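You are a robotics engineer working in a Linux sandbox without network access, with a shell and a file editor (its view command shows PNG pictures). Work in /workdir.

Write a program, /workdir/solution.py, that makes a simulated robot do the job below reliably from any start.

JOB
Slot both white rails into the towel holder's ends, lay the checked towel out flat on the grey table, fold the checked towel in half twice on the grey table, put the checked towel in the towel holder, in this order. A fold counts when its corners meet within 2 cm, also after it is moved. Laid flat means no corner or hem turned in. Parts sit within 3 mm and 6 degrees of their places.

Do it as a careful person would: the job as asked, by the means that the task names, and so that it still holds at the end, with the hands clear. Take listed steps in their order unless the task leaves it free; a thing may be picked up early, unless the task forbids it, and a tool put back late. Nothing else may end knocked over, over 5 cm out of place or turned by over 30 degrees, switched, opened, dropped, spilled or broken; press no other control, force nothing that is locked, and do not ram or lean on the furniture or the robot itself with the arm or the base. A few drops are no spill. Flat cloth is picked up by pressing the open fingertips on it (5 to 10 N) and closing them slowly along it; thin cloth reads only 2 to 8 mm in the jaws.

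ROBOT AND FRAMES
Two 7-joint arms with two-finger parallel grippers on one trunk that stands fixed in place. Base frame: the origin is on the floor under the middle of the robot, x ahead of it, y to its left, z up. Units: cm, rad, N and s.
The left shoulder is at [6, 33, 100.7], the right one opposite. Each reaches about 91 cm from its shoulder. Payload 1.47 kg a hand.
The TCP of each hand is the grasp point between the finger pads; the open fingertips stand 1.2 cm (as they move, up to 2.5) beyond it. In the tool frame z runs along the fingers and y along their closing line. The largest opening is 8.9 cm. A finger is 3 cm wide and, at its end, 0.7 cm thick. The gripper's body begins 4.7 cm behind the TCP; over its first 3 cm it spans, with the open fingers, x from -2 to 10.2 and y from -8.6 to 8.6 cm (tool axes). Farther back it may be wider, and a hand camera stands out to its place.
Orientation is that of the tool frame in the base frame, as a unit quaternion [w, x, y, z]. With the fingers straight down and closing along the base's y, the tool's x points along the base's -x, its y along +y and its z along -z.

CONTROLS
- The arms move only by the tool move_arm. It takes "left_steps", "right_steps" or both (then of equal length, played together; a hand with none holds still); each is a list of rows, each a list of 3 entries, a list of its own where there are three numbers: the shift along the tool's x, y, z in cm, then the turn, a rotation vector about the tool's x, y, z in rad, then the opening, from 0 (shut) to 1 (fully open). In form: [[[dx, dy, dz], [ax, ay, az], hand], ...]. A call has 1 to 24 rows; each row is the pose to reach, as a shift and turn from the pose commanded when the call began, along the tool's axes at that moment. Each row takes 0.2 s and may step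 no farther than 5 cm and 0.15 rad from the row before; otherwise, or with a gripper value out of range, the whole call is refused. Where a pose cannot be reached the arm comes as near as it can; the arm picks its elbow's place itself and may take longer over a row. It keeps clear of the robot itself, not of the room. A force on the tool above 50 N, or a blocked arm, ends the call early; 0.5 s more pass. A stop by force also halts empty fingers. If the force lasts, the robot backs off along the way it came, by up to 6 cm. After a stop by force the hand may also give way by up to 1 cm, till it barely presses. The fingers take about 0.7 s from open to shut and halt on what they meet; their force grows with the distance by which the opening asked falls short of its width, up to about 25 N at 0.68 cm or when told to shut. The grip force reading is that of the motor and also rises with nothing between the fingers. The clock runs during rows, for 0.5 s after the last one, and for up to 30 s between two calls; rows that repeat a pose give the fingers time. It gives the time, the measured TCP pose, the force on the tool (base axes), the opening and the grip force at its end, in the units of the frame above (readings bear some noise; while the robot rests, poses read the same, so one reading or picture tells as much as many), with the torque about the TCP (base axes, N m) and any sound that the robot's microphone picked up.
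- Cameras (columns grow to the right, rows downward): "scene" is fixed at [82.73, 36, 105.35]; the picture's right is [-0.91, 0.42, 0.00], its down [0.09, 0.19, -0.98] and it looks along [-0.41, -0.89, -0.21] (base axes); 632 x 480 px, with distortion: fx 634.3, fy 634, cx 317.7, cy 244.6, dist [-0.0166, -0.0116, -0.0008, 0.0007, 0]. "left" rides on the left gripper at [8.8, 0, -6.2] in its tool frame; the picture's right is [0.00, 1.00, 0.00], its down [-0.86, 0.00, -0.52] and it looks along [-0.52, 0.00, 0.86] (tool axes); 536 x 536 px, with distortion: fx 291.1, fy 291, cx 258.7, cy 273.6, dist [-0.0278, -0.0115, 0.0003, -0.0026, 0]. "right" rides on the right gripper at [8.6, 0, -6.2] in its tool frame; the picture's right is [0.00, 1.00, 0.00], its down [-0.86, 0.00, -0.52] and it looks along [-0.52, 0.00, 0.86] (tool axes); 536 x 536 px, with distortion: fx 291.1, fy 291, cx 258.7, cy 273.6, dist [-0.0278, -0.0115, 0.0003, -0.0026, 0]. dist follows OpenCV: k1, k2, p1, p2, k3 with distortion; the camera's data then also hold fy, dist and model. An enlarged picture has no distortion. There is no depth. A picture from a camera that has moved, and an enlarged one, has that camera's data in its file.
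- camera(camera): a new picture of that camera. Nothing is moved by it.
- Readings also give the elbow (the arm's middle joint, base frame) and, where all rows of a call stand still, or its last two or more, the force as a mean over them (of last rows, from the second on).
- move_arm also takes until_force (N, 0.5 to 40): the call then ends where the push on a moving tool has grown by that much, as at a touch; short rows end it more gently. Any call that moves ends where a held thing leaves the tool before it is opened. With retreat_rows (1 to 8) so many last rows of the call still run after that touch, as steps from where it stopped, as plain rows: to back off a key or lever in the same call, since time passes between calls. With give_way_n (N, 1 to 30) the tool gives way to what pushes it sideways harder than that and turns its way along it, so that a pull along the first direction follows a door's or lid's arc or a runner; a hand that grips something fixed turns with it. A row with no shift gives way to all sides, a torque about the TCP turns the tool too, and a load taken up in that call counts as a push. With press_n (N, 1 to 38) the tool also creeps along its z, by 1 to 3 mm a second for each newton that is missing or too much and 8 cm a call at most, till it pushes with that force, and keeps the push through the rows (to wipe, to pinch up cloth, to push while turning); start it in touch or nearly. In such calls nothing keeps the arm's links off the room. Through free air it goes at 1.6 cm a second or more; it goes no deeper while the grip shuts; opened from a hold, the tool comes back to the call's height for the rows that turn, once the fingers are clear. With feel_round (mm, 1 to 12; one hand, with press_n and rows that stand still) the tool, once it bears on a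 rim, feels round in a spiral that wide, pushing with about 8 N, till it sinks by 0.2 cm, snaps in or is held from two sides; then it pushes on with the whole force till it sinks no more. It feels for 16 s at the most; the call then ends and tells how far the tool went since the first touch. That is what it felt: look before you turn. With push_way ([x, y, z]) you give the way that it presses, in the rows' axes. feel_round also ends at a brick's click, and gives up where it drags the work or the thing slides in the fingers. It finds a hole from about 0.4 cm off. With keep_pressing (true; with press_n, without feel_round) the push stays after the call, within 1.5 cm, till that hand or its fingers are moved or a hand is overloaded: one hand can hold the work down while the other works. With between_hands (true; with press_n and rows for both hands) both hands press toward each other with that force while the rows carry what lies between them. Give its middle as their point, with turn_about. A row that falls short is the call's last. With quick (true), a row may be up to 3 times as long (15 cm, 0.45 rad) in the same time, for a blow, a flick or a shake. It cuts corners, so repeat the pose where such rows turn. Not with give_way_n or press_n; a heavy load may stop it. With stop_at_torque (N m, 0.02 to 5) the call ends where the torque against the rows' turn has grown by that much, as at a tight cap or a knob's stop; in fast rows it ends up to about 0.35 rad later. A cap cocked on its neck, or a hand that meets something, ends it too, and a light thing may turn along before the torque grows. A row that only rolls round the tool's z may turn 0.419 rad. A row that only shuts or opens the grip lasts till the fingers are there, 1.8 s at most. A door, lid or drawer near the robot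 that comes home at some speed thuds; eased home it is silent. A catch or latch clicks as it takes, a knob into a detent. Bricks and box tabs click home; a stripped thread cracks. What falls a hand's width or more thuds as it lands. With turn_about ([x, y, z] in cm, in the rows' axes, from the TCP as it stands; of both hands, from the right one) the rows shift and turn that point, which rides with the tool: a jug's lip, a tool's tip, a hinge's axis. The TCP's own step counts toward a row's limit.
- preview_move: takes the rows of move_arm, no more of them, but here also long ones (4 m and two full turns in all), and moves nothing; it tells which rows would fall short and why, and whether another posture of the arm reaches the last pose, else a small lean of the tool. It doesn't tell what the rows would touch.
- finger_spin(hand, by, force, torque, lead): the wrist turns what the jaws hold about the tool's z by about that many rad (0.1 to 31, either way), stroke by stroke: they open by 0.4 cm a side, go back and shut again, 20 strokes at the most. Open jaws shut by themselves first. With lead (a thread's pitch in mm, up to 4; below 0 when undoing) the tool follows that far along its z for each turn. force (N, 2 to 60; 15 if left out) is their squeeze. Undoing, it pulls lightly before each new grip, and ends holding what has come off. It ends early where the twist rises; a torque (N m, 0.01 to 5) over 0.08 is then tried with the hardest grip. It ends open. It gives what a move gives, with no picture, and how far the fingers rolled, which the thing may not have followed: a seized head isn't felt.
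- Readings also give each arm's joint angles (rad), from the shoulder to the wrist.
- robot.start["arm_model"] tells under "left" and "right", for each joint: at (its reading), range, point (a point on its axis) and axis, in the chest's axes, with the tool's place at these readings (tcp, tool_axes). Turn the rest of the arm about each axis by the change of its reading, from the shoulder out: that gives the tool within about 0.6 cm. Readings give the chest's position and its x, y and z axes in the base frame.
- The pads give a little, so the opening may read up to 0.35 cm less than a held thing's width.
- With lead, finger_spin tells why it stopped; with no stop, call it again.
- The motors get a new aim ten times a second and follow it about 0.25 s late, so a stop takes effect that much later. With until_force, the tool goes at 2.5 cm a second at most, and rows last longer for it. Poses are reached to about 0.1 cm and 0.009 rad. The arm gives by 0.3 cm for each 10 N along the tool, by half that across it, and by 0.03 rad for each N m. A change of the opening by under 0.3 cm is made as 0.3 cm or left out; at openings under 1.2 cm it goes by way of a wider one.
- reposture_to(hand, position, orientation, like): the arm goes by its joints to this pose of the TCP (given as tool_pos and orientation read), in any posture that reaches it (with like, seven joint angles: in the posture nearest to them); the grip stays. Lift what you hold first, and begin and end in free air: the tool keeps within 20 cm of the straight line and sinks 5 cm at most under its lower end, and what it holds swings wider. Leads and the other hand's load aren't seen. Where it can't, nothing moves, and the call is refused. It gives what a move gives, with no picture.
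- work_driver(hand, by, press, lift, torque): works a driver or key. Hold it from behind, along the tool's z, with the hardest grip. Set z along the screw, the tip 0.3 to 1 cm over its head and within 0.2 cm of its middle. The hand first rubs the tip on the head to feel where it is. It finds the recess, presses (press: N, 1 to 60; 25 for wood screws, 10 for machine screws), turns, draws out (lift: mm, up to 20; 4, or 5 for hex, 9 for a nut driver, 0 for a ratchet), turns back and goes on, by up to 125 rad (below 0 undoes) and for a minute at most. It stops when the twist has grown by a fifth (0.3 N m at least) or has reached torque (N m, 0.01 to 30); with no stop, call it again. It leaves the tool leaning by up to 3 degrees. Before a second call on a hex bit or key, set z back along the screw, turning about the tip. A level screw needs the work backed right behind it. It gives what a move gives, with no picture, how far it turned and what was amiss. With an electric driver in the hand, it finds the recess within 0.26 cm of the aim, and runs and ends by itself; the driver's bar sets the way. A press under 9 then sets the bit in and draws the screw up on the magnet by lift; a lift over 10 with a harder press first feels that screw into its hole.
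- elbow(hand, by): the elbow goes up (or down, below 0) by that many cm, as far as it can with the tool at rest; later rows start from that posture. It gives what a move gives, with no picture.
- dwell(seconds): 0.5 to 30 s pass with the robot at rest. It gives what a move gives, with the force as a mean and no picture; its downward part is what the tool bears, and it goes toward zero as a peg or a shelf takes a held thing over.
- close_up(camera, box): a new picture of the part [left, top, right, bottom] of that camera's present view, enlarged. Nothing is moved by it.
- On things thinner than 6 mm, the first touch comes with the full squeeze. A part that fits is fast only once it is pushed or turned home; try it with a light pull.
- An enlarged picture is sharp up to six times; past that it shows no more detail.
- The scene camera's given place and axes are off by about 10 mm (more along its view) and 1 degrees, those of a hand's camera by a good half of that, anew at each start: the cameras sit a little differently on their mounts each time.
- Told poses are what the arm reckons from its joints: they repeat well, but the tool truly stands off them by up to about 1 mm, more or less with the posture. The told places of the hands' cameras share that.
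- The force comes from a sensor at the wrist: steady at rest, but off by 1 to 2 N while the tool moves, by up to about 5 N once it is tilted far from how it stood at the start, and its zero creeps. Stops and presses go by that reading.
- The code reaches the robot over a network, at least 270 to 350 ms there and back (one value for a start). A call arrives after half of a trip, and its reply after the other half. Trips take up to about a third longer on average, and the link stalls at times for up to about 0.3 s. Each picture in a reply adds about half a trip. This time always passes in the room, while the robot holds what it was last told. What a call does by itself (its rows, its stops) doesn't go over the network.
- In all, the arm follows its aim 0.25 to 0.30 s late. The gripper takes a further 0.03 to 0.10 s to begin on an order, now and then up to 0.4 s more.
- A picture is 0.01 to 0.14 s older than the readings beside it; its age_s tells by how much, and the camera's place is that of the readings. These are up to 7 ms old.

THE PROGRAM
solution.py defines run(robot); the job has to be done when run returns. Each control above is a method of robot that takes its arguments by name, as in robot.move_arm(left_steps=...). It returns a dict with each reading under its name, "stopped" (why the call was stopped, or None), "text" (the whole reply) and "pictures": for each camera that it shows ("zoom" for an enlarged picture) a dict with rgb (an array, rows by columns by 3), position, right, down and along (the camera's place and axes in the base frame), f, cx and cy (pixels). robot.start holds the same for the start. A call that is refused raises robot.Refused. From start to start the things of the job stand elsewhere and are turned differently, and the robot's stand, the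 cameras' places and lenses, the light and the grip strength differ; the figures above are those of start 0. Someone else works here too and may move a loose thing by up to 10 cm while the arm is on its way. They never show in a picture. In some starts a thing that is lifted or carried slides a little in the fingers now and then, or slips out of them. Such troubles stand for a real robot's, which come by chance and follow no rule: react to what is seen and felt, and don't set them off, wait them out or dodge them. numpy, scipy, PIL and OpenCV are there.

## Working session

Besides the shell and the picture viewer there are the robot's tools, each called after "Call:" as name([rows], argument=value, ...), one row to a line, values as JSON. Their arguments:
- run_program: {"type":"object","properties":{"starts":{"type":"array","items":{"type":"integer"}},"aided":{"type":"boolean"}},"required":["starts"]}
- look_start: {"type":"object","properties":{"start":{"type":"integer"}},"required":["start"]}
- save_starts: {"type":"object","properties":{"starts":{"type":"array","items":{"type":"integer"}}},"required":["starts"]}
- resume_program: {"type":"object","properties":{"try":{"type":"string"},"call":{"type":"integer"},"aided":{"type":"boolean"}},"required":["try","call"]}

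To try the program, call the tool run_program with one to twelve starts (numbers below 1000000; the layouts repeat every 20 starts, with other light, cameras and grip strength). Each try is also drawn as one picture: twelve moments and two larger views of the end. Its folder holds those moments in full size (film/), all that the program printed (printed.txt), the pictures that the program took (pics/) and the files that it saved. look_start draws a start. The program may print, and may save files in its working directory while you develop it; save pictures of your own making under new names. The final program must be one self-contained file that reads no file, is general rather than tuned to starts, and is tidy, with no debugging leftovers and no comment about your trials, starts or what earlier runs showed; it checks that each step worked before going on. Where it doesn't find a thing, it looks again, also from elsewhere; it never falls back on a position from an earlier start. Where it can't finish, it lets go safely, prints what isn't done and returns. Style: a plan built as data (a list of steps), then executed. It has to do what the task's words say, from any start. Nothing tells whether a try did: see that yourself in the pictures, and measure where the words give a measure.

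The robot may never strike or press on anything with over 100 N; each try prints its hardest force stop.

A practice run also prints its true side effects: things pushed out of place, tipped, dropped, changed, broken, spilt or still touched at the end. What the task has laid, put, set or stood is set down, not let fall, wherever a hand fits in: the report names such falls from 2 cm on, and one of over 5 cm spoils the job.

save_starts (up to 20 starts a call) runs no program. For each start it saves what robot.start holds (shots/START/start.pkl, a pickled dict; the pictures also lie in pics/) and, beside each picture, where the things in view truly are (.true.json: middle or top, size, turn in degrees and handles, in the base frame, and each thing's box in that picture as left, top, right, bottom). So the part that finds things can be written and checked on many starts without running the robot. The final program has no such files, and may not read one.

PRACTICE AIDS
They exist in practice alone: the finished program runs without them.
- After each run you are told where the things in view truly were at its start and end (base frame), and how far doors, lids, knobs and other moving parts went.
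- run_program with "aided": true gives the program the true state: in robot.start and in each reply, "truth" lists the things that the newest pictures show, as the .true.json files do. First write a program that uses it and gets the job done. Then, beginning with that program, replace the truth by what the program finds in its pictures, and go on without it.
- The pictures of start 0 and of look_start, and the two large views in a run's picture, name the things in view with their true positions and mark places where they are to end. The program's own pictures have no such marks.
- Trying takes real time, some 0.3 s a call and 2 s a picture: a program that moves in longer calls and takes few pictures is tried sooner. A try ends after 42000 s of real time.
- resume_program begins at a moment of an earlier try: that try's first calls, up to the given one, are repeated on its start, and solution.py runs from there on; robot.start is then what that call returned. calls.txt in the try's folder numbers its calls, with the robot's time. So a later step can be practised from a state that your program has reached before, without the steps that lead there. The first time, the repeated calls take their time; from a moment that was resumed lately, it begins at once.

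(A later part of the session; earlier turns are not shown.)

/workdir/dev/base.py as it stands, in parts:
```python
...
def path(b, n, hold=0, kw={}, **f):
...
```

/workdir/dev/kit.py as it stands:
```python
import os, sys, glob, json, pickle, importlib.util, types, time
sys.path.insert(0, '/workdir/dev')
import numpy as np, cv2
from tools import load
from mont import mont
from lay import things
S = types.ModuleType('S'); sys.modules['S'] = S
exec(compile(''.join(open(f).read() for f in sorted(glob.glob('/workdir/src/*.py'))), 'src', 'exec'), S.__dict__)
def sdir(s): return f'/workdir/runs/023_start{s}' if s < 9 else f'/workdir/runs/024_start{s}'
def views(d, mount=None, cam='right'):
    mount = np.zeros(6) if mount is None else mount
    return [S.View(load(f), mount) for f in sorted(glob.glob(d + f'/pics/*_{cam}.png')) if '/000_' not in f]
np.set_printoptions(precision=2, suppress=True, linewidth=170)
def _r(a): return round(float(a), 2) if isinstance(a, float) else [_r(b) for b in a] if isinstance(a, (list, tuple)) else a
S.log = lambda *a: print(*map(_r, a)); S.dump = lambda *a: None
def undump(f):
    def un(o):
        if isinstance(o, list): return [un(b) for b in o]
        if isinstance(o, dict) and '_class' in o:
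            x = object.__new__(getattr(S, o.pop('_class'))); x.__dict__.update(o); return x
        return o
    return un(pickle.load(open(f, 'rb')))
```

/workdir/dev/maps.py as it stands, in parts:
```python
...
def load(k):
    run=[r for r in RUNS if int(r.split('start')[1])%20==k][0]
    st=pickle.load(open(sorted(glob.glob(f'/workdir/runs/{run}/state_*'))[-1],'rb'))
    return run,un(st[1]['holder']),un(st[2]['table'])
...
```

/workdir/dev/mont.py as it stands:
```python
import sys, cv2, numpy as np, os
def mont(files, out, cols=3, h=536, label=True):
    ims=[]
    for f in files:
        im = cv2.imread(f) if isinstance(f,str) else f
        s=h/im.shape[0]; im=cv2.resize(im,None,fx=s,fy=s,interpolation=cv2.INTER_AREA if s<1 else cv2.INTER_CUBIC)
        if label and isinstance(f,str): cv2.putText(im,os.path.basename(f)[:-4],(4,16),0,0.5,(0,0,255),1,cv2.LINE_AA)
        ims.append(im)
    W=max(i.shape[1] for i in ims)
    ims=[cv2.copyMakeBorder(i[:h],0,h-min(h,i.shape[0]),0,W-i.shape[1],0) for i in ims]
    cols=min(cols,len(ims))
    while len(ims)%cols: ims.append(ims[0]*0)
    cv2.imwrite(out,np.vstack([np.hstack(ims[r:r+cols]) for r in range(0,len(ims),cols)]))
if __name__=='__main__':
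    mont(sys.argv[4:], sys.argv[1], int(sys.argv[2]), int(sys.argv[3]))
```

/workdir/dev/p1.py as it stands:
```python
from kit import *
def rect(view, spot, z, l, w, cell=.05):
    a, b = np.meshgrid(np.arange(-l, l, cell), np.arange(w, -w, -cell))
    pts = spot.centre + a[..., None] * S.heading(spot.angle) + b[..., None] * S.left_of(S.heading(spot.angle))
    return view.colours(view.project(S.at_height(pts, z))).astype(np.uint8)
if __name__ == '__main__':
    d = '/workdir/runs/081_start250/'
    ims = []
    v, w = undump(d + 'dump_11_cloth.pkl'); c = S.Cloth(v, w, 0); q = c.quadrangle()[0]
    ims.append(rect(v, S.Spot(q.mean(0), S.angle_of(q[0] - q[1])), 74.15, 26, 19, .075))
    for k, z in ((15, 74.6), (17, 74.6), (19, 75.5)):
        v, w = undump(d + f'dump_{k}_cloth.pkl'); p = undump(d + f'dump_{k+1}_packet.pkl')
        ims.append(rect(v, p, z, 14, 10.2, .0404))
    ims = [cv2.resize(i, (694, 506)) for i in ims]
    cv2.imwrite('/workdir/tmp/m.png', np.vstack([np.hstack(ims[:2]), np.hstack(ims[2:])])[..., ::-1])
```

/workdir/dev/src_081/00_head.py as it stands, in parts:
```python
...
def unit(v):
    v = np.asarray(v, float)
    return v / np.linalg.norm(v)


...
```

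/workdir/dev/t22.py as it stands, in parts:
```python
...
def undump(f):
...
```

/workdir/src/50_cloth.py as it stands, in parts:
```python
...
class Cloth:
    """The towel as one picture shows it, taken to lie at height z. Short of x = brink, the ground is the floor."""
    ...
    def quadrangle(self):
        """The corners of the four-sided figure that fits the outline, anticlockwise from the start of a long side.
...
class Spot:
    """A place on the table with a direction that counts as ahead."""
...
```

```bash
cd /workdir; for s in 261 263; do echo == $s; grep -E "STEP|flat\?|TRUTH|relay|smooth|far hem|remedy|TROUBLE|dragged|pinch" runs/082_start$s/log.txt | sed -n '/STEP lay the towel flat/,$p' | cut -c1-260; done
```

```text
== 261
STEP lay the towel flat 354.2
   TRUTH [[16.8, -13.9, 0.6], [9.8, 15.6, 0.1], [-14.1, 14.1, 0.8], [-12.5, -15.8, 0.5]] [ 48.95 -18.  ] 0.73 76.3 pairs [29.3 23.9 30.3 29.9 41.6 38.5]
flat? [32.73 32.72 38.32 32.66] 2.02 [2.02, 0.92, 1.11, 0.17] [ 61.48   0.53  28.89  -2.45  27.84 -35.15  66.01 -31.82]
relay [ 63.84 -15.34] 0.12 {'left': 4.4, 'right': 1.7} -6.57
pinch [['left', array([58.54, -3.79, 74.16]), 0.24, 7.1, array([ 0.01, -0.  ])], ['right', array([ 61.75, -30.68,  74.26]), 0.65, 7.0, array([ 0.01, -0.  ])]]
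   TRUTH [[22.7, -14.7, 0.3], [20.0, 15.8, 0.4], [-22.4, 16.0, 0.2], [-20.4, -17.1, 0.1]] [ 43.07 -18.9 ] 0.91 77.3 pairs [43.2 42.4 30.6 33.2 54.6 52.1]
   TRUTH [[24.4, -14.6, 0.5], [20.4, 15.9, 0.1], [-23.4, 15.9, 0.2], [-21.4, -17.2, 0.1]] [ 44.1 -18.8] 0.95 76.1 pairs [45.9 43.8 30.8 33.2 56.7 53.3]
flat? [45.   33.51 45.11 32.41] 0.97 [0.68, 0.59, 0.2, 0.08] [ 65.81  -1.15  20.83  -2.46  22.73 -35.92  67.77 -33.5 ]
far hem [ 67.27 -17.21] 0.09 27.93 [-0.82, -0.95, -1.04, -0.95, -0.71, -0.17, 0.26]
dragged [['left', array([47.02, -6.6 , 74.08]), array([2.2, 0.2, 7. ]), array([0.01, 0.  ])], ['right', array([ 49.39, -31.45,  74.09]), array([ 2.1, -0.2,  7.1]), array([ 0.01, -0.  ])]]
   TRUTH [[22.6, -15.1, 0.9], [19.0, 16.3, 0.1], [-22.0, 15.8, 0.2], [-19.8, -17.1, 0.1]] [ 42.35 -18.93] 0.9 76.9 pairs [42.5 41.  31.6 33.  54.3 51.2]
flat? [42.62 33.23 42.82 32.75] 1.33 [1.33, 0.54, 0.08, 0.15] [ 63.2   -1.32  20.59  -2.64  22.77 -35.8   65.55 -33.98]
far hem [ 64.3 -17.7] 0.08 27.98 [-0.3, 0.2, 0.15, 0.12, 0.24, 0.05, 0.2]
smooth 4.58 7.3
dragged [['left', array([69.65, -3.38, 74.13]), array([-0.8, -0.3,  6. ]), array([0.1 , 0.01])], ['right', array([ 72.06, -31.11,  74.12]), array([-0.7, -0.7,  5.7]), array([0.1, 0. ])]]
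   TRUTH [[25.2, -14.6, 0.4], [21.2, 17.0, 0.1], [-24.5, 15.3, 0.2], [-22.0, -17.5, 0.1]] [ 47.28 -18.95] 1.0 74.6 pairs [47.3 45.7 31.9 32.9 58.  55.3]
flat? [47.14 33.   47.24 33.11] 1.32 [1.32, 0.4, 0.14, 0.08] [ 70.01  -0.41  22.96  -3.43  25.31 -36.35  72.46 -33.44]
far hem [ 71.35 -16.87] 0.08 27.97 [-0.43, -0.09, -0.11, -0.16, -0.04, -0.21, 0.04]
dragged [['left', array([42.67, -6.82, 74.1 ]), array([ 2.1, -0.2,  5.8]), array([ 0., -0.])], ['right', array([ 45.  , -31.6 ,  74.07]), array([2.3, 0.3, 8. ]), array([ 0.01, -0.  ])]]
   TRUTH [[20.0, -15.1, 0.4], [15.8, 16.7, 0.1], [-19.8, 15.7, 0.2], [-16.0, -17.2, 0.1]] [ 39.95 -19.57] 0.77 78.3 pairs [36.1 35.6 32.1 33.1 50.4 46.4]
flat? [37.19 32.67 36.08 33.24] 1.32 [1.32, 0.53, 0.08, 0.08] [ 57.28  -1.44  20.15  -3.56  23.94 -36.01  60.   -34.57]
far hem [ 58.7  -17.94] 0.09 28.06 [-0.34, -0.14, 0.01, -0.05, 0.07, -0.12, 0.09]
smooth 11.12 12.9
dragged [['left', array([69.72, -2.94, 74.16]), array([-0.4, -0.8,  5.8]), array([0.09, 0.01])], ['right', array([ 72.41, -30.79,  74.16]), array([-1.4, -0.6,  7.3]), array([0.09, 0.01])]]
   TRUTH [[25.4, -14.4, 0.5], [21.0, 17.3, 0.1], [-24.7, 14.8, 0.2], [-21.8, -17.8, 0.1]] [ 47.58 -19.15] 1.0 74.6 pairs [47.3 45.8 32.  32.8 58.  55.4]
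flat? [47.16 32.87 47.32 33.35] 1.33 [1.33, 0.37, 0.14, 0.07] [ 70.05  -0.2   23.05  -4.11  25.85 -36.86  73.05 -33.41]
relay [ 71.55 -17.01] 0.09 {'left': 1.7, 'right': 1.7} -0.69
pinch [['left', array([66.29, -2.82, 74.15]), 0.2, 6.8, array([ 0.01, -0.01])], ['right', array([ 69.11, -32.13,  74.14]), 0.2, 7.1, array([ 0.01, -0.01])]]
remedy failed Slipped('the towel has left the jaws')
   TRUTH [[0.4, -0.4, 0.3], [20.2, 0.2, 1.8], [-4.9, 2.2, 0.3], [-15.8, -2.1, 0.1]] [ 50.37 -16.93] 0.31 78.6 pairs [16.3 25.2 19.9 11.7  5.9 36.1]
flat? [27.6  13.34 36.9  19.33] 1.91 [0.13, 0.54, 1.03, 1.09] [ 60.07  -7.97  34.63 -18.67  40.67 -30.57  75.78 -19.24]
TROUBLE Trouble("the towel's far hem does not lie open")
== 263
STEP lay the towel flat 358.1
   TRUTH [[13.7, -19.6, 0.5], [15.5, 12.1, 0.1], [-13.2, 16.8, 0.6], [-15.9, -9.4, 0.2]] [45.12 -9.12] 0.76 78.3 pairs [31.3 29.1 31.8 26.3 45.3 38.1]
flat? [35.6  32.79 37.47 33.3 ] 1.76 [1.51, 0.37, 1.76, 0.17] [ 62.59   4.17  27.25   8.47  21.84 -23.87  58.97 -28.94]
relay [ 60.84 -12.1 ] -0.11 {'left': 4.4, 'right': 4.4} -9.04
pinch [['left', array([58.44,  0.32, 74.14]), 0.24, 6.8, array([ 0.01, -0.  ])], ['right', array([ 55.62, -23.63,  74.12]), 0.24, 6.5, array([0.02, 0.  ])]]
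   TRUTH [[20.1, -18.0, 0.1], [20.7, 13.3, 0.1], [-21.3, 18.4, 0.1], [-19.4, -13.8, 1.2]] [45.52 -7.33] 0.88 76.3 pairs [39.7 42.3 31.3 32.3 55.1 48.4]
   TRUTH [[20.8, -18.1, 0.1], [21.8, 13.2, 0.1], [-22.2, 18.6, 0.1], [-20.3, -13.6, 1.2]] [46.42 -7.48] 0.93 76.2 pairs [41.4 44.3 31.3 32.3 56.5 49.9]
flat? [47.05 31.8  43.81 33.35] 1.67 [1.67, 1.09, 1.09, 0.8] [ 70.23   7.12  23.36  11.25  24.1  -20.54  67.56 -26.12]
far hem [68.76 -9.47] -0.08 27.92 [0.12, 0.0, 0.18, 0.17, 0.29, 0.17, 0.28]
far hem [68.76 -9.47] -0.08 27.92 [0.12, 0.0, 0.18, 0.17, 0.29, 0.17, 0.28]
smooth 3.39 4.77
dragged [['left', array([74.48,  4.02, 74.21]), array([-0.9,  0. ,  6. ]), array([ 0.13, -0.02])], ['right', array([ 72.39, -23.65,  74.23]), array([-1.7,  0.8,  6.9]), array([ 0.14, -0.01])]]
   TRUTH [[22.4, -18.2, 0.1], [23.4, 13.0, 0.1], [-22.0, 18.8, 0.1], [-23.6, -13.4, 1.2]] [50.15 -7.65] 0.99 75.2 pairs [46.3 45.8 31.2 32.3 57.8 53.9]
flat? [47.35 33.24 47.23 32.89] 1.45 [1.45, 0.52, 0.78, 0.29] [ 75.18   6.73  28.04  11.14  25.61 -22.01  72.67 -26.06]
far hem [73.99 -9.67] -0.07 28.05 [-0.05, -0.26, -0.15, -0.25, -0.03, -0.07, 0.18]
smooth -0.03 -0.45
dragged [['left', array([77.36,  4.01, 74.26]), array([-1.3, -0.1,  6.7]), array([ 0.25, -0.02])], ['right', array([ 75.3 , -23.79,  74.28]), array([-1.3,  0.5,  6.7]), array([ 0.25, -0.02])]]
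   TRUTH [[22.4, -18.1, 0.1], [23.2, 13.1, 0.1], [-22.2, 18.6, 0.1], [-23.6, -13.7, 1.2]] [53.05 -8.03] 0.99 75.2 pairs [46.2 45.7 31.2 32.3 57.8 53.9]
flat? [47.34 33.27 47.26 32.86] 1.43 [1.43, 0.52, 0.86, 0.34] [ 78.01   6.53  30.85  10.63  28.58 -22.56  75.7  -26.25]
far hem [76.95 -9.87] -0.07 28.02 [-0.07, -0.29, -0.16, -0.23, -0.07, -0.14, 0.1]
dragged [['left', array([50.07,  4.28, 74.08]), array([ 1.7, -0.3,  6.3]), array([ 0., -0.])], ['right', array([ 48.5 , -20.55,  74.12]), array([2.1, 0.2, 7.7]), array([0.01, 0.  ])]]
   TRUTH [[16.9, -18.0, 0.1], [17.6, 13.7, 0.1], [-16.7, 18.2, 0.1], [-17.8, -13.8, 1.2]] [45.8  -7.57] 0.76 76.2 pairs [35.  34.6 31.7 32.  49.4 44.8]
flat? [36.31 33.   36.13 33.35] 1.52 [1.52, 0.55, 0.91, 0.47] [ 65.29   7.51  29.12  10.65  27.19 -22.29  63.15 -25.76]
far hem [64.18 -9.07] -0.06 28.07 [-0.01, -0.06, 0.11, 0.04, 0.12, 0.01, 0.2]
smooth 11.07 9.37
dragged [['left', array([77.33,  4.02, 74.24]), array([-0.9,  0.4,  5.2]), array([ 0.25, -0.02])], ['right', array([ 75.69, -23.86,  74.26]), array([-1.3,  0.5,  5.6]), array([ 0.25, -0.02])]]
   TRUTH [[22.6, -18.1, 0.1], [23.2, 13.5, 0.1], [-22.3, 18.4, 0.1], [-23.5, -13.7, 1.2]] [53.2  -8.28] 1.0 75.2 pairs [46.3 45.8 31.6 32.1 57.9 54.1]
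flat? [47.32 33.08 47.39 33.19] 1.46 [1.46, 0.49, 0.95, 0.38] [ 78.13   6.67  30.93  10.17  28.9  -22.85  76.15 -26.46]
relay [77.12 -9.9 ] -0.06 {'left': 4.4, 'right': 1.7} 3.77
dragged [['left', array([56.01,  3.72, 74.12]), array([2. , 0.1, 6.7]), array([ 0.01, -0.  ])], ['right', array([ 54.57, -21.13,  74.11]), array([1.9, 0.3, 6.9]), array([ 0.01, -0.  ])]]
remedy failed Missed('the hem was out of reach')
   TRUTH [[19.0, -18.1, 0.1], [19.7, 13.7, 0.1], [-18.8, 18.2, 0.1], [-19.9, -13.9, 1.2]] [49.7  -8.12] 0.85 77.0 pairs [39.1 38.8 31.8 32.1 52.4 48.3]
flat? [40.25 33.14 40.28 33.36] 1.44 [1.44, 0.58, 0.83, 0.45] [ 71.09   6.96  30.97  10.24  28.95 -22.84  69.08 -26.33]
relay [70.08 -9.7 ] -0.06 {'left': 4.4, 'right': 1.7} -2.66
pinch [['left', array([66.93,  2.69, 74.18]), 0.24, 6.8, array([ 0.01, -0.  ])], ['right', array([ 65.27, -24.33,  74.2 ]), 0.52, 7.0, array([0.01, 0.01])]]
   TRUTH [[21.0, -18.2, 0.1], [21.7, 13.1, 0.1], [-20.4, 18.8, 0.1], [-22.2, -13.6, 1.2]] [44.55 -7.08] 0.94 76.1 pairs [43.4 42.5 31.3 32.5 55.5 51.3]
   TRUTH [[21.9, -18.4, 0.1], [22.7, 13.3, 0.1], [-21.4, 18.7, 0.1], [-23.1, -13.7, 1.2]] [45.53 -7.02] 0.98 75.2 pairs [45.3 44.4 31.7 32.5 57.  53.2]
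flat? [45.94 33.34 46.19 33.37] 1.44 [1.44, 0.49, 0.85, 0.45] [ 69.9    7.7   24.13  11.64  21.59 -21.61  67.61 -25.59]
far hem [68.71 -8.94] -0.07 28.03 [-0.05, 0.01, 0.21, 0.1, 0.13, -0.07, 0.06]
far hem [68.71 -8.94] -0.07 28.03 [-0.05, 0.01, 0.21, 0.1, 0.13, -0.07, 0.06]
smooth 1.26 4.86
dragged [['left', array([73.75,  4.6 , 74.19]), array([0. , 0.2, 5.8]), array([ 0.09, -0.  ])], ['right', array([ 71.87, -23.24,  74.18]), array([-1.3,  0.6,  6.2]), array([ 0.09, -0.  ])]]
   TRUTH [[22.6, -18.4, 0.3], [23.4, 13.4, 0.1], [-22.2, 18.6, 0.1], [-23.8, -13.7, 1.2]] [49.5  -7.45] 1.0 75.2 pairs [46.6 45.9 31.7 32.4 58.1 54.4]
flat? [47.3  33.32 47.53 33.28] 1.27 [1.27, 0.44, 0.78, 0.16] [ 74.44   7.32  27.3   11.18  24.86 -22.05  72.23 -25.88]
far hem [73.44 -9.27] -0.07 28.09 [-0.09, -0.17, -0.02, -0.22, -0.1, -0.27, -0.05]
smooth -0.1 0.12
dragged [['left', array([76.71,  4.52, 74.25]), array([-1. ,  0.5,  7.3]), array([ 0.22, -0.02])], ['right', array([ 74.74, -23.47,  74.23]), array([-1.1,  0.5,  5.4]), array([ 0.21, -0.01])]]
   TRUTH [[22.6, -18.4, 0.3], [23.4, 13.4, 0.1], [-22.3, 18.6, 0.1], [-23.8, -13.7, 1.2]] [52.38 -7.72] 1.0 75.2 pairs [46.6 46.  31.8 32.4 58.2 54.4]
flat? [47.29 33.27 47.59 33.31] 1.21 [1.21, 0.46, 0.83, 0.23] [ 77.33   7.1   30.18  10.84  27.79 -22.35  75.23 -26.15]
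far hem [76.39 -9.52] -0.06 28.0 [-0.16, -0.18, -0.03, -0.17, -0.13, -0.25, -0.07]
dragged [['left', array([49.54,  4.73, 74.11]), array([2.2, 1. , 7.4]), array([0.01, 0.  ])], ['right', array([ 47.97, -20.34,  74.11]), array([2.1, 0.5, 7.2]), array([ 0.01, -0.  ])]]
   TRUTH [[16.6, -18.1, 0.3], [17.3, 13.9, 0.1], [-16.0, 18.3, 0.1], [-17.8, -14.0, 1.2]] [45.52 -7.18] 0.75 76.6 pairs [34.7 33.6 32.  32.4 48.9 44.9]
flat? [35.3  33.16 35.75 33.75] 1.34 [1.34, 0.46, 1.02, 0.42] [ 64.44   8.05  29.26  10.96  26.75 -22.1   62.32 -25.63]
far hem [63.44 -8.79] -0.06 28.05 [-0.1, -0.1, 0.05, -0.04, -0.03, -0.26, -0.02]
smooth 11.9 10.13
dragged [['left', array([77.43,  4.3 , 74.25]), array([-0.6,  0.1,  5.5]), array([ 0.27, -0.02])], ['right', array([ 75.65, -23.5 ,  74.29]), array([-1. ,  0.4,  5.6]), array([ 0.26, -0.02])]]
   TRUTH [[22.7, -18.3, 0.3], [23.3, 13.7, 0.1], [-22.3, 18.5, 0.1], [-23.6, -13.8, 1.2]] [53.12 -7.88] 1.0 75.2 pairs [46.5 45.9 32.  32.3 58.1 54.4]
flat? [47.33 33.18 47.59 33.47] 1.28 [1.28, 0.39, 0.87, 0.19] [ 78.02   7.25  30.8   10.55  28.61 -22.56  76.06 -26.16]
relay [77.01 -9.6 ] -0.06 {'left': 1.7, 'right': 1.7} 2.61
dragged [['left', array([57.14,  3.93, 74.11]), array([2. , 0.2, 7.3]), array([ 0.01, -0.01])], ['right', array([ 55.88, -20.95,  74.12]), array([1.8, 0. , 7.8]), array([ 0.01, -0.  ])]]
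remedy failed Missed('the hem was out of reach')
   TRUTH [[19.8, -18.2, 0.3], [20.3, 13.8, 0.1], [-19.4, 18.3, 0.1], [-20.7, -14.0, 1.2]] [50.3  -7.72] 0.88 77.3 pairs [40.7 40.  32.  32.3 53.6 49.5]
flat? [41.45 33.28 41.7  33.62] 1.37 [1.37, 0.51, 0.83, 0.21] [ 72.21   7.55  30.88  10.62  28.71 -22.59  70.27 -26.02]
relay [71.23 -9.37] -0.06 {'left': 1.7, 'right': 1.7} -2.78
pinch [['left', array([68.09,  5.67, 74.23]), 0.24, 6.8, array([ 0., -0.])], ['right', array([ 66.42, -24.02,  74.2 ]), 0.24, 6.6, array([0.01, 0.  ])]]
   TRUTH [[19.5, -19.9, 0.1], [21.1, 10.1, 0.1], [-17.9, 21.0, 0.1], [-22.7, -11.1, 1.2]] [46.1  -5.38] 0.9 76.6 pairs [43.1 40.5 30.  32.5 55.4 48.7]
   TRUTH [[20.4, -20.0, 0.1], [23.2, 10.0, 0.1], [-19.4, 21.0, 0.1], [-24.2, -11.1, 1.2]] [47.55 -5.42] 0.95 75.8 pairs [45.4 43.9 30.1 32.5 57.1 51.8]
flat? [43.69 33.49 46.02 33.53] 1.07 [1.0, 0.52, 0.87, 0.52] [ 71.25   7.51  28.33  15.65  22.43 -17.31  67.66 -25.82]
far hem [70.   -9.03] -0.12 28.25 [-0.21, -0.33, -0.48, -1.13, -1.1, -1.05, -0.63]
dragged [['left', array([52.49,  5.6 , 74.08]), array([1.9, 0.3, 7.6]), array([ 0.02, -0.  ])], ['right', array([ 49.34, -19.25,  74.11]), array([1.5, 0. , 7.6]), array([0.01, 0.  ])]]
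   TRUTH [[18.0, -20.2, 0.2], [21.9, 10.7, 0.1], [-17.6, 20.8, 0.1], [-22.5, -11.3, 1.2]] [45.85 -5.2 ] 0.9 77.1 pairs [41.5 40.8 31.1 32.5 54.3 49.6]
flat? [42.24 33.52 42.7  33.37] 1.53 [1.53, 0.64, 0.85, 0.47] [ 69.73   7.27  28.35  15.75  22.43 -17.25  64.29 -25.65]
far hem [66.95 -9.16] -0.16 28.07 [-0.02, 0.06, 0.19, 0.03, 0.24, 0.07, 0.0]
smooth 4.96 6.6
dragged [['left', array([75.41,  3.55, 74.24]), array([-0.4,  0.8,  5.4]), array([ 0.17, -0.03])], ['right', array([ 70.72, -23.97,  74.23]), array([-1.1,  0.5,  4.5]), array([ 0.17, -0.03])]]
   TRUTH [[20.6, -20.4, 0.2], [24.5, 10.4, 0.1], [-20.0, 21.1, 0.1], [-25.0, -11.0, 1.2]] [50.02 -5.97] 1.0 75.2 pairs [46.6 45.8 31.  32.5 58.1 53.9]
flat? [47.03 33.45 47.49 33.1 ] 1.38 [1.38, 0.51, 0.89, 0.29] [ 76.26   6.13  30.09  15.09  24.06 -17.8   70.74 -26.51]
far hem [ 73.63 -10.23] -0.17 28.08 [-0.17, -0.18, -0.08, -0.28, -0.08, -0.21, -0.17]
dragged [['left', array([48.37,  6.62, 74.07]), array([1.5, 0.2, 6.7]), array([0.01, 0.  ])], ['right', array([ 44.17, -17.93,  74.1 ]), array([2. , 0.2, 8. ]), array([0.01, 0.  ])]]
TROUBLE Trouble('the towel does not come to lie flat')
```

```bash
cd /workdir/dev; cat > q1.py <<'E'
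from p1 import *
import sys
from mont import mont
ims=[]
for run,sel in (('082_start263',(-12,-8,-3)),('082_start261',(-5,-3))):
    fs=sorted(glob.glob(f'/workdir/runs/{run}/dump_*_cloth.pkl'))
    for k in sel:
        v,w=undump(fs[k]); c=S.Cloth(v,w,0); q=c.quadrangle()[0]
        for p in q:
            im=rect(v,S.Spot(p+3*S.unit(q.mean(0)-p),0),74.2,6,6,.04)[...,::-1].copy()
            cv2.putText(im,f'{run[-3:]} {os.path.basename(fs[k])[5:7]} {p.round()}',(4,16),0,.5,(0,0,255),1); ims.append(im)
mont(ims,'/workdir/tmp/m.png',8,220)
E
python3 q1.py; python3 fl.py 2>&1 | tail -5; cat fl.py
```

```text
"""lay-flat sequences"""
import sys,glob,re,ast,numpy as np
for d in sorted(sum([glob.glob(f'/workdir/runs/{a}*') for a in sys.argv[1:]],[])):
    L=open(d+'/log.txt').read().splitlines(); on=False; out=[]
    for i,l in enumerate(L):
        if l.startswith('STEP'):
            if on: out.append('=> '+l[5:20]+' '+l.split()[-1]); print(d[-12:],' '.join(out)); out=[]
            on='lay the towel flat' in l
            if on: out.append(l.split()[-1])
        if not on: continue
        if l.startswith('flat?'):
            t=L[i-1]; n=[np.array(x.split(),float) for x in re.findall(r'\[([-\d\. ]+)\]',l)]
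            s=''
            if 'TRUTH' in t:
                p=np.array(re.search(r'pairs \[([^\]]*)\]',t).group(1).split(),float); o=re.search(r'\] ([\d.]+) ([\d.]+) pairs',t).groups()
                s='o%s z%.1f w%.0f/%.0f'%(o[0],float(o[1])-74,p[2],p[3])
            out.append('[%.0f/%.0f %s]'%(n[0][0],n[0][2],s))
        elif l.startswith('relay'): out.append('RELAY')
        elif l.startswith('pinch'): out.append('('+','.join(re.findall(r'\]\)?,? (\d\.\d+)',l))+')')
        elif l.startswith('smooth'): out.append('sm')
        elif l.startswith('dragged') and not L[i-1].startswith('smooth'): out.append('BACK')
        elif l.startswith('remedy failed'): out.append('!'+l[14:21])
    if out: print(d[-12:],' '.join(out))
```

View /workdir/tmp/m.png

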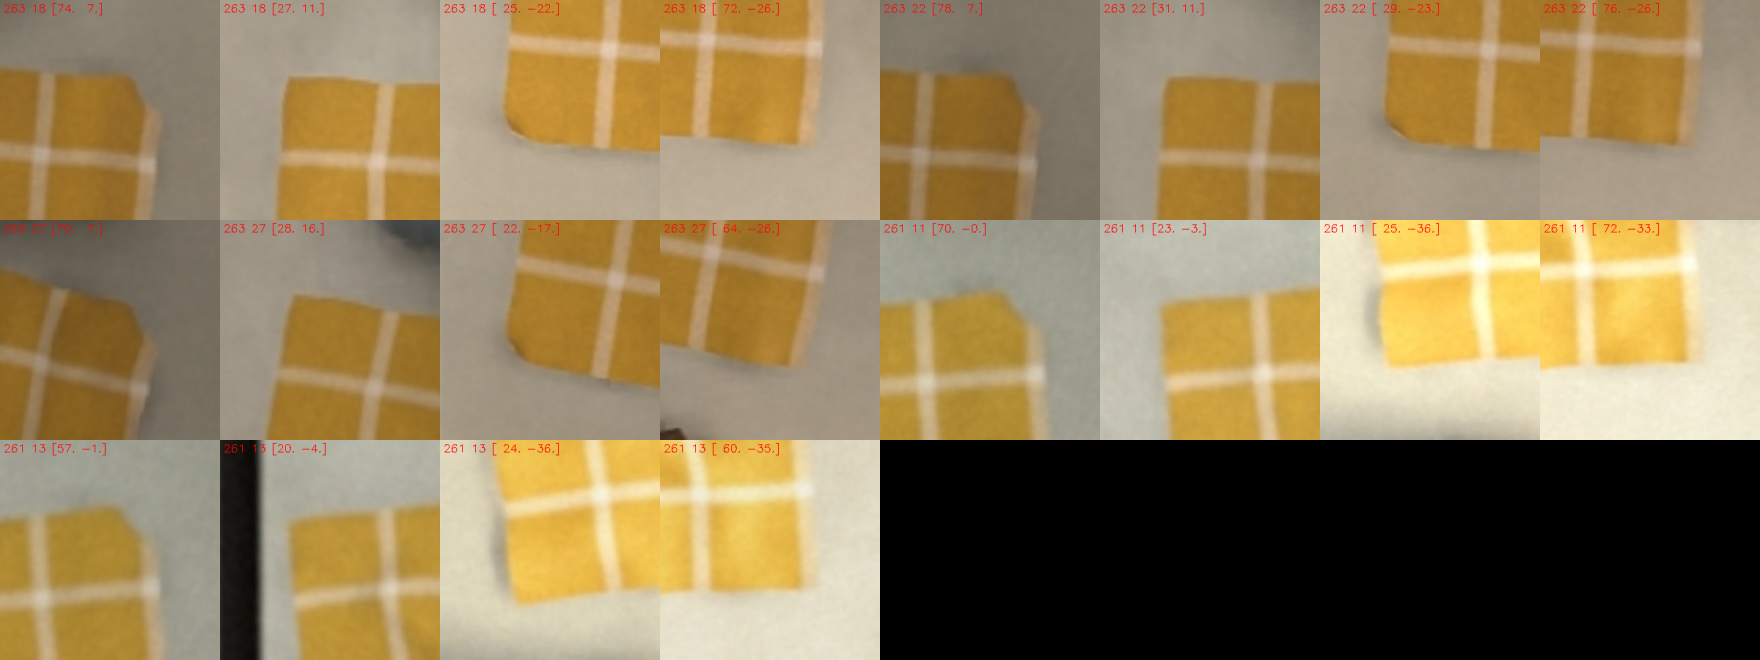

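```bash
cd /workdir/dev; python3 fl.py 07[5-9] 08 | cut -c1-330
```

```text
078_start220 556.8 [29/34 o0.66 z4.2 w33/28] RELAY (0.39,0.24) [45/45 o0.96 z1.7 w32/33] sm [46/46 o0.98 z1.7 w32/33] sm [46/46 o0.98 z1.7 w32/33] sm [46/46 o0.97 z1.7 w32/33] RELAY BACK [35/34 o0.73 z3.1 w33/33] RELAY (0.36,0.24) [46/46 o0.96 z1.7 w32/33] sm [47/46 o0.98 z1.8 w32/33] => pinch its middl 838.8
078_start221 266.9 [35/34 o0.74 z3.0 w33/33] RELAY (0.0,0.0) [35/33 o0.72 z2.2 w33/33] RELAY (0.38,0.24) [46/46 o0.98 z1.3 w33/34] sm [47/47 o1.0 z0.9 w33/33] => pinch its middl 402.2
078_start223 272.9 [36/37 o0.77 z2.7 w33/32] RELAY (0.48,0.36) [46/45 o0.96 z2.3 w32/33] sm [46/46 o0.97 z1.7 w32/33] => pinch its middl 368.1
078_start227 299.7 [34/33 o0.68 z3.6 w33/29] RELAY (0.3,0.42) [40/39 o0.84 z1.8 w32/33] sm [47/46 o0.98 z1.7 w32/33] => pinch its middl 400.3
078_start228 298.1 [29/34 o0.6 z5.5 w33/26] RELAY (0.23,0.23) [45/38 o0.88 z1.9 w33/33] sm [48/47 o1.0 z0.7 w33/33] => pinch its middl 397.4
078_start229 265.2 [37/36 o0.77 z2.9 w31/33] RELAY (0.23,0.23) [46/45 o0.96 z1.7 w31/33] sm [46/46 o0.97 z1.7 w30/33] sm [46/46 o0.97 z1.7 w31/33] sm [46/46 o0.97 z1.7 w30/33] RELAY (0.23,0.23) [45/43 o0.93 z1.7 w31/34] sm [47/44 o0.95 z1.8 w30/34] sm [47/43 o0.95 z1.8 w31/34] sm [47/43 o0.94 z1.6 w30/33]
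078_start230 264.3 [35/35 o0.74 z2.5 w32/31] RELAY (0.31,0.28) [48/47 o0.98 z1.1 w33/33] => pinch its middl 333.1
078_start231 268.9 [32/34 o0.63 z3.8 w33/32] RELAY (0.53,0.25) [38/41 o0.85 z2.7 w32/32] sm [46/46 o0.97 z2.4 w32/33] sm [46/46 o0.97 z1.7 w32/33] sm [46/46 o0.98 z1.7 w32/33] RELAY BACK [33/33 o0.67 z3.3 w33/33] RELAY (0.2,0.25) [40/42 o0.88 z2.0 w32/33] sm [47/47 o1.0 z1.7 w33/33] => pinch its middl 556.5
078_start233 374.5 [33/33 o0.64 z2.6 w33/32] RELAY (0.32,0.32) [43/42 o0.88 z3.2 w33/34] sm [47/46 o0.97 z1.1 w33/34] sm [48/47 o1.0 z0.8 w33/33] => pinch its middl 500.6
078_start235 409.6 [33/36 o0.62 z4.3 w27/32] RELAY (0.43,0.24) [47/46 o0.98 z1.1 w33/33] sm [47/47 o1.0 z0.9 w33/33] => pinch its middl 513.2
078_start238 267.4 [36/42 o0.81 z3.4 w33/30] RELAY (0.45,0.36) [46/45 o0.96 z1.9 w32/33] sm [46/46 o0.97 z1.7 w32/33] sm [46/46 o0.97 z1.7 w32/33] sm [46/46 o0.97 z1.7 w32/33] RELAY BACK [43/43 o0.91 z2.0 w33/33] RELAY (0.48,0.39) [46/45 o0.97 z1.7 w32/33] sm [46/46 o0.97 z1.7 w32/33] sm [46/46 o0.97 z1.7 w32/33] sm [46/46 o0.97
078_start239 273.4 [37/38 o0.78 z3.4 w30/26] RELAY (0.68,0.0) [37/38 o0.77 z3.4 w29/26] RELAY (0.68,0.0) [36/38 o0.76 z3.4 w30/26] RELAY (0.6,0.43) [45/45 o0.94 z2.2 w28/33] sm [45/46 o0.95 z1.7 w28/33] sm [46/46 o0.96 z1.6 w27/33] sm [46/46 o0.96 z1.6 w28/33]
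081_start240 271.2 [34/35 o0.73 z3.0 w33/32] RELAY (0.47,0.21) !Slipped [44/47 o0.92 z3.4 w30/33] => take the towel  361.6
081_start242 274.0 [34/36 o0.73 z2.9 w33/31] RELAY (0.46,0.3) [45/46 o0.96 z1.7 w32/33] BACK [42/44 o0.91 z2.9 w33/33] sm [47/47 o1.0 z0.9 w33/33] => pinch its middl 413.5
081_start242 516.1 [34/29 o0.47 z2.7 w33/33] => take the towel  528.8
081_start243 269.7 [37/38 o0.79 z3.5 w33/32] RELAY (0.25,0.19) [47/45 o0.96 z2.2 w33/33] sm [47/47 o1.0 z0.7 w33/33] => pinch its middl 370.1
081_start244 309.9 [37/38 o0.79 z3.2 w33/30] RELAY (0.31,0.48) [46/45 o0.96 z1.9 w32/33] BACK [43/43 o0.91 z3.1 w33/33] sm [48/48 o1.0 z1.0 w33/33] => pinch its middl 447.1
081_start245 296.9 [34/33 o0.71 z3.4 w32/34] RELAY (0.22,0.37) [45/41 o0.92 z1.9 w32/34] BACK [41/39 o0.85 z0.8 w33/34] sm [48/47 o1.0 z0.7 w33/34] => pinch its middl 426.6
081_start245 569.4 [34/30 o0.49 z2.2 w33/34] => take the towel  583.3
081_start246 513.0 [34/19 o0.29 z4.9 w10/24] => take the towel  531.9
081_start247 300.3 [33/33 o0.66 z3.1 w33/25] RELAY (0.23,0.0) !Missed( [34/33 o0.65 z3.1 w33/25] RELAY (0.32,0.23) [40/39 o0.82 z2.5 w29/33] BACK [37/37 o0.78 z1.9 w31/32] sm [45/47 o0.98 z1.8 w31/33] sm [45/47 o0.98 z1.8 w31/33] RELAY BACK !Missed( [36/34 o0.74 z4.1 w33/33] RELAY (0.23,0.21) [41/40 o0.84 z1.1 w33/33] sm [47/47 
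081_start249 271.5 [37/36 o0.77 z2.6 w30/32] RELAY (0.32,0.6) [46/43 o0.91 z1.7 w31/33] sm [47/45 o0.96 z1.6 w31/33] sm [47/45 o0.97 z1.6 w31/33] sm [47/45 o0.96 z1.6 w31/33] => take the towel  439.6
081_start249 579.5 [37/37 o0.64 z4.5 w23/28] => take the towel  597.5
081_start250 285.4 [36/40 o0.79 z3.4 w33/30] RELAY (0.28,0.44) [47/44 o0.96 z1.7 w33/33] BACK [46/47 o0.95 z1.9 w33/33] sm [47/47 o1.0 z0.7 w33/33] => pinch its middl 418.9
081_start253 279.3 [34/33 o0.61 z3.4 w33/31] RELAY (0.39,0.31) [41/42 o0.88 z1.9 w34/33] sm [48/47 o1.0 z0.8 w34/33] => pinch its middl 388.1
082_start260 292.1 [32/35 o0.7 z3.4 w33/31] RELAY (0.33,0.24) [47/42 o0.91 z2.8 w33/34] sm [48/47 o1.0 z0.7 w33/33] => pinch its middl 397.8
082_start261 354.2 [33/38 o0.73 z2.3 w30/30] RELAY (0.24,0.65) [45/45 o0.95 z2.1 w31/33] BACK [43/43 o0.9 z2.9 w32/33] sm [47/47 o1.0 z0.6 w32/33] BACK [37/36 o0.77 z4.3 w32/33] sm [47/47 o1.0 z0.6 w32/33] RELAY (0.2,0.2) !Slipped [28/37 o0.31 z4.6 w20/12]
082_start262 268.6 [34/33 o0.68 z3.9 w33/31] RELAY (0.15,0.3) !Missed( [34/33 o0.64 z3.8 w33/31] RELAY (0.23,0.23) [45/44 o0.94 z2.7 w31/33] BACK [43/42 o0.9 z2.9 w33/33] sm [47/47 o1.0 z1.0 w33/33] => pinch its middl 443.1
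082_start263 358.1 [36/37 o0.76 z4.3 w32/26] RELAY (0.24,0.24) [47/44 o0.93 z2.2 w31/32] sm [47/47 o0.99 z1.2 w31/32] sm [47/47 o0.99 z1.2 w31/32] BACK [36/36 o0.76 z2.2 w32/32] sm [47/47 o1.0 z1.2 w32/32] RELAY BACK !Missed( [40/40 o0.85 z3.0 w32/32] RELAY (0.24,0.52) [46/46 o0.98 z1.2 w32/32] sm [47/48 o1.0 z1.2 w32/32] sm [47
082_start265 445.4 [34/30 o0.57 z3.2 w29/34] RELAY (0.21,0.36) [43/42 o0.93 z1.7 w33/33] sm [47/47 o1.0 z1.0 w33/33] => pinch its middl 553.6
082_start266 317.7 [39/38 o0.8 z3.4 w33/29] RELAY (0.38,0.38) [47/46 o0.98 z1.1 w33/33] sm [47/47 o1.0 z0.8 w33/33] => pinch its middl 417.6
082_start267 283.9 [33/33 o0.66 z3.7 w33/30] RELAY (0.2,0.71) [38/37 o0.79 z3.0 w33/33] sm [47/48 o1.0 z0.8 w33/33] => pinch its middl 388.8
082_start268 477.2 [33/33 o0.66 z3.3 w28/33] RELAY (0.44,0.48) [44/39 o0.9 z2.2 w33/32] sm
082_start272 477.1 [30/33 o0.66 z4.4 w28/33] RELAY (0.24,0.4) [46/45 o0.97 z1.3 w33/33] sm [47/47 o1.0 z0.8 w33/33] => pinch its middl 586.6
082_start273 492.5 [33/33 o0.63 z3.7 w30/33] RELAY (0.25,0.25) [40/38 o0.83 z2.1 w32/33] sm [47/47 o1.0 z1.5 w32/33] => pinch its middl 600.0
```

```bash
cd /workdir; cd dev; python3 fl.py 06 07[0-4] | cut -c1-260 | tail -40
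```

```text
(no output)
```

```bash
cd /workdir; python3 - <<'E'
import json,glob
f=sorted(glob.glob('shots/0/pics/*.true.json'))
for x in f:
    d=json.load(open(x))
    for t in (d if isinstance(d,list) else d.get('things',d.get('truth',[]))):
        if 'towel'==t['name'][-5:]: print(x, t)
E
```

```text
shots/0/pics/000_left.true.json {'name': 'checked towel', 'centre': [56.0, -15.2, 76.3], 'corners': [[52.2, -7.1, 74.5], [45.1, -21.4, 74.3], [66.9, -18.4, 78.8], [69.2, -6.7, 74.1]], 'top_z': 80.1, 'own_corners': [[46.2, -16.8, 74.1], [52.9, -24.6, 74.9], [69.2, -6.7, 74.1], [50.2, -18.6, 78.7]], 'lies_open': 0.18, 'box': [121, 168, 260, 339]}
shots/0/pics/000_right.true.json {'name': 'checked towel', 'centre': [56.0, -15.2, 76.3], 'corners': [[52.2, -7.1, 74.5], [45.1, -21.4, 74.3], [66.9, -18.4, 78.8], [69.2, -6.7, 74.1]], 'top_z': 80.1, 'own_corners': [[46.2, -16.8, 74.1], [52.9, -24.6, 74.9], [69.2, -6.7, 74.1], [50.2, -18.6, 78.7]], 'lies_open': 0.18, 'box': [517, 359, 566, 458]}
shots/0/pics/000_scene.true.json {'name': 'checked towel', 'centre': [56.0, -15.2, 76.3], 'corners': [[52.2, -7.1, 74.5], [45.1, -21.4, 74.3], [66.9, -18.4, 78.8], [69.2, -6.7, 74.1]], 'top_z': 80.1, 'own_corners': [[46.2, -16.8, 74.1], [52.9, -24.6, 74.9], [69.2, -6.7, 74.1], [50.2, -18.6, 78.7]], 'lies_open': 0.18, 'box': [222, 378, 445, 490]}
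```

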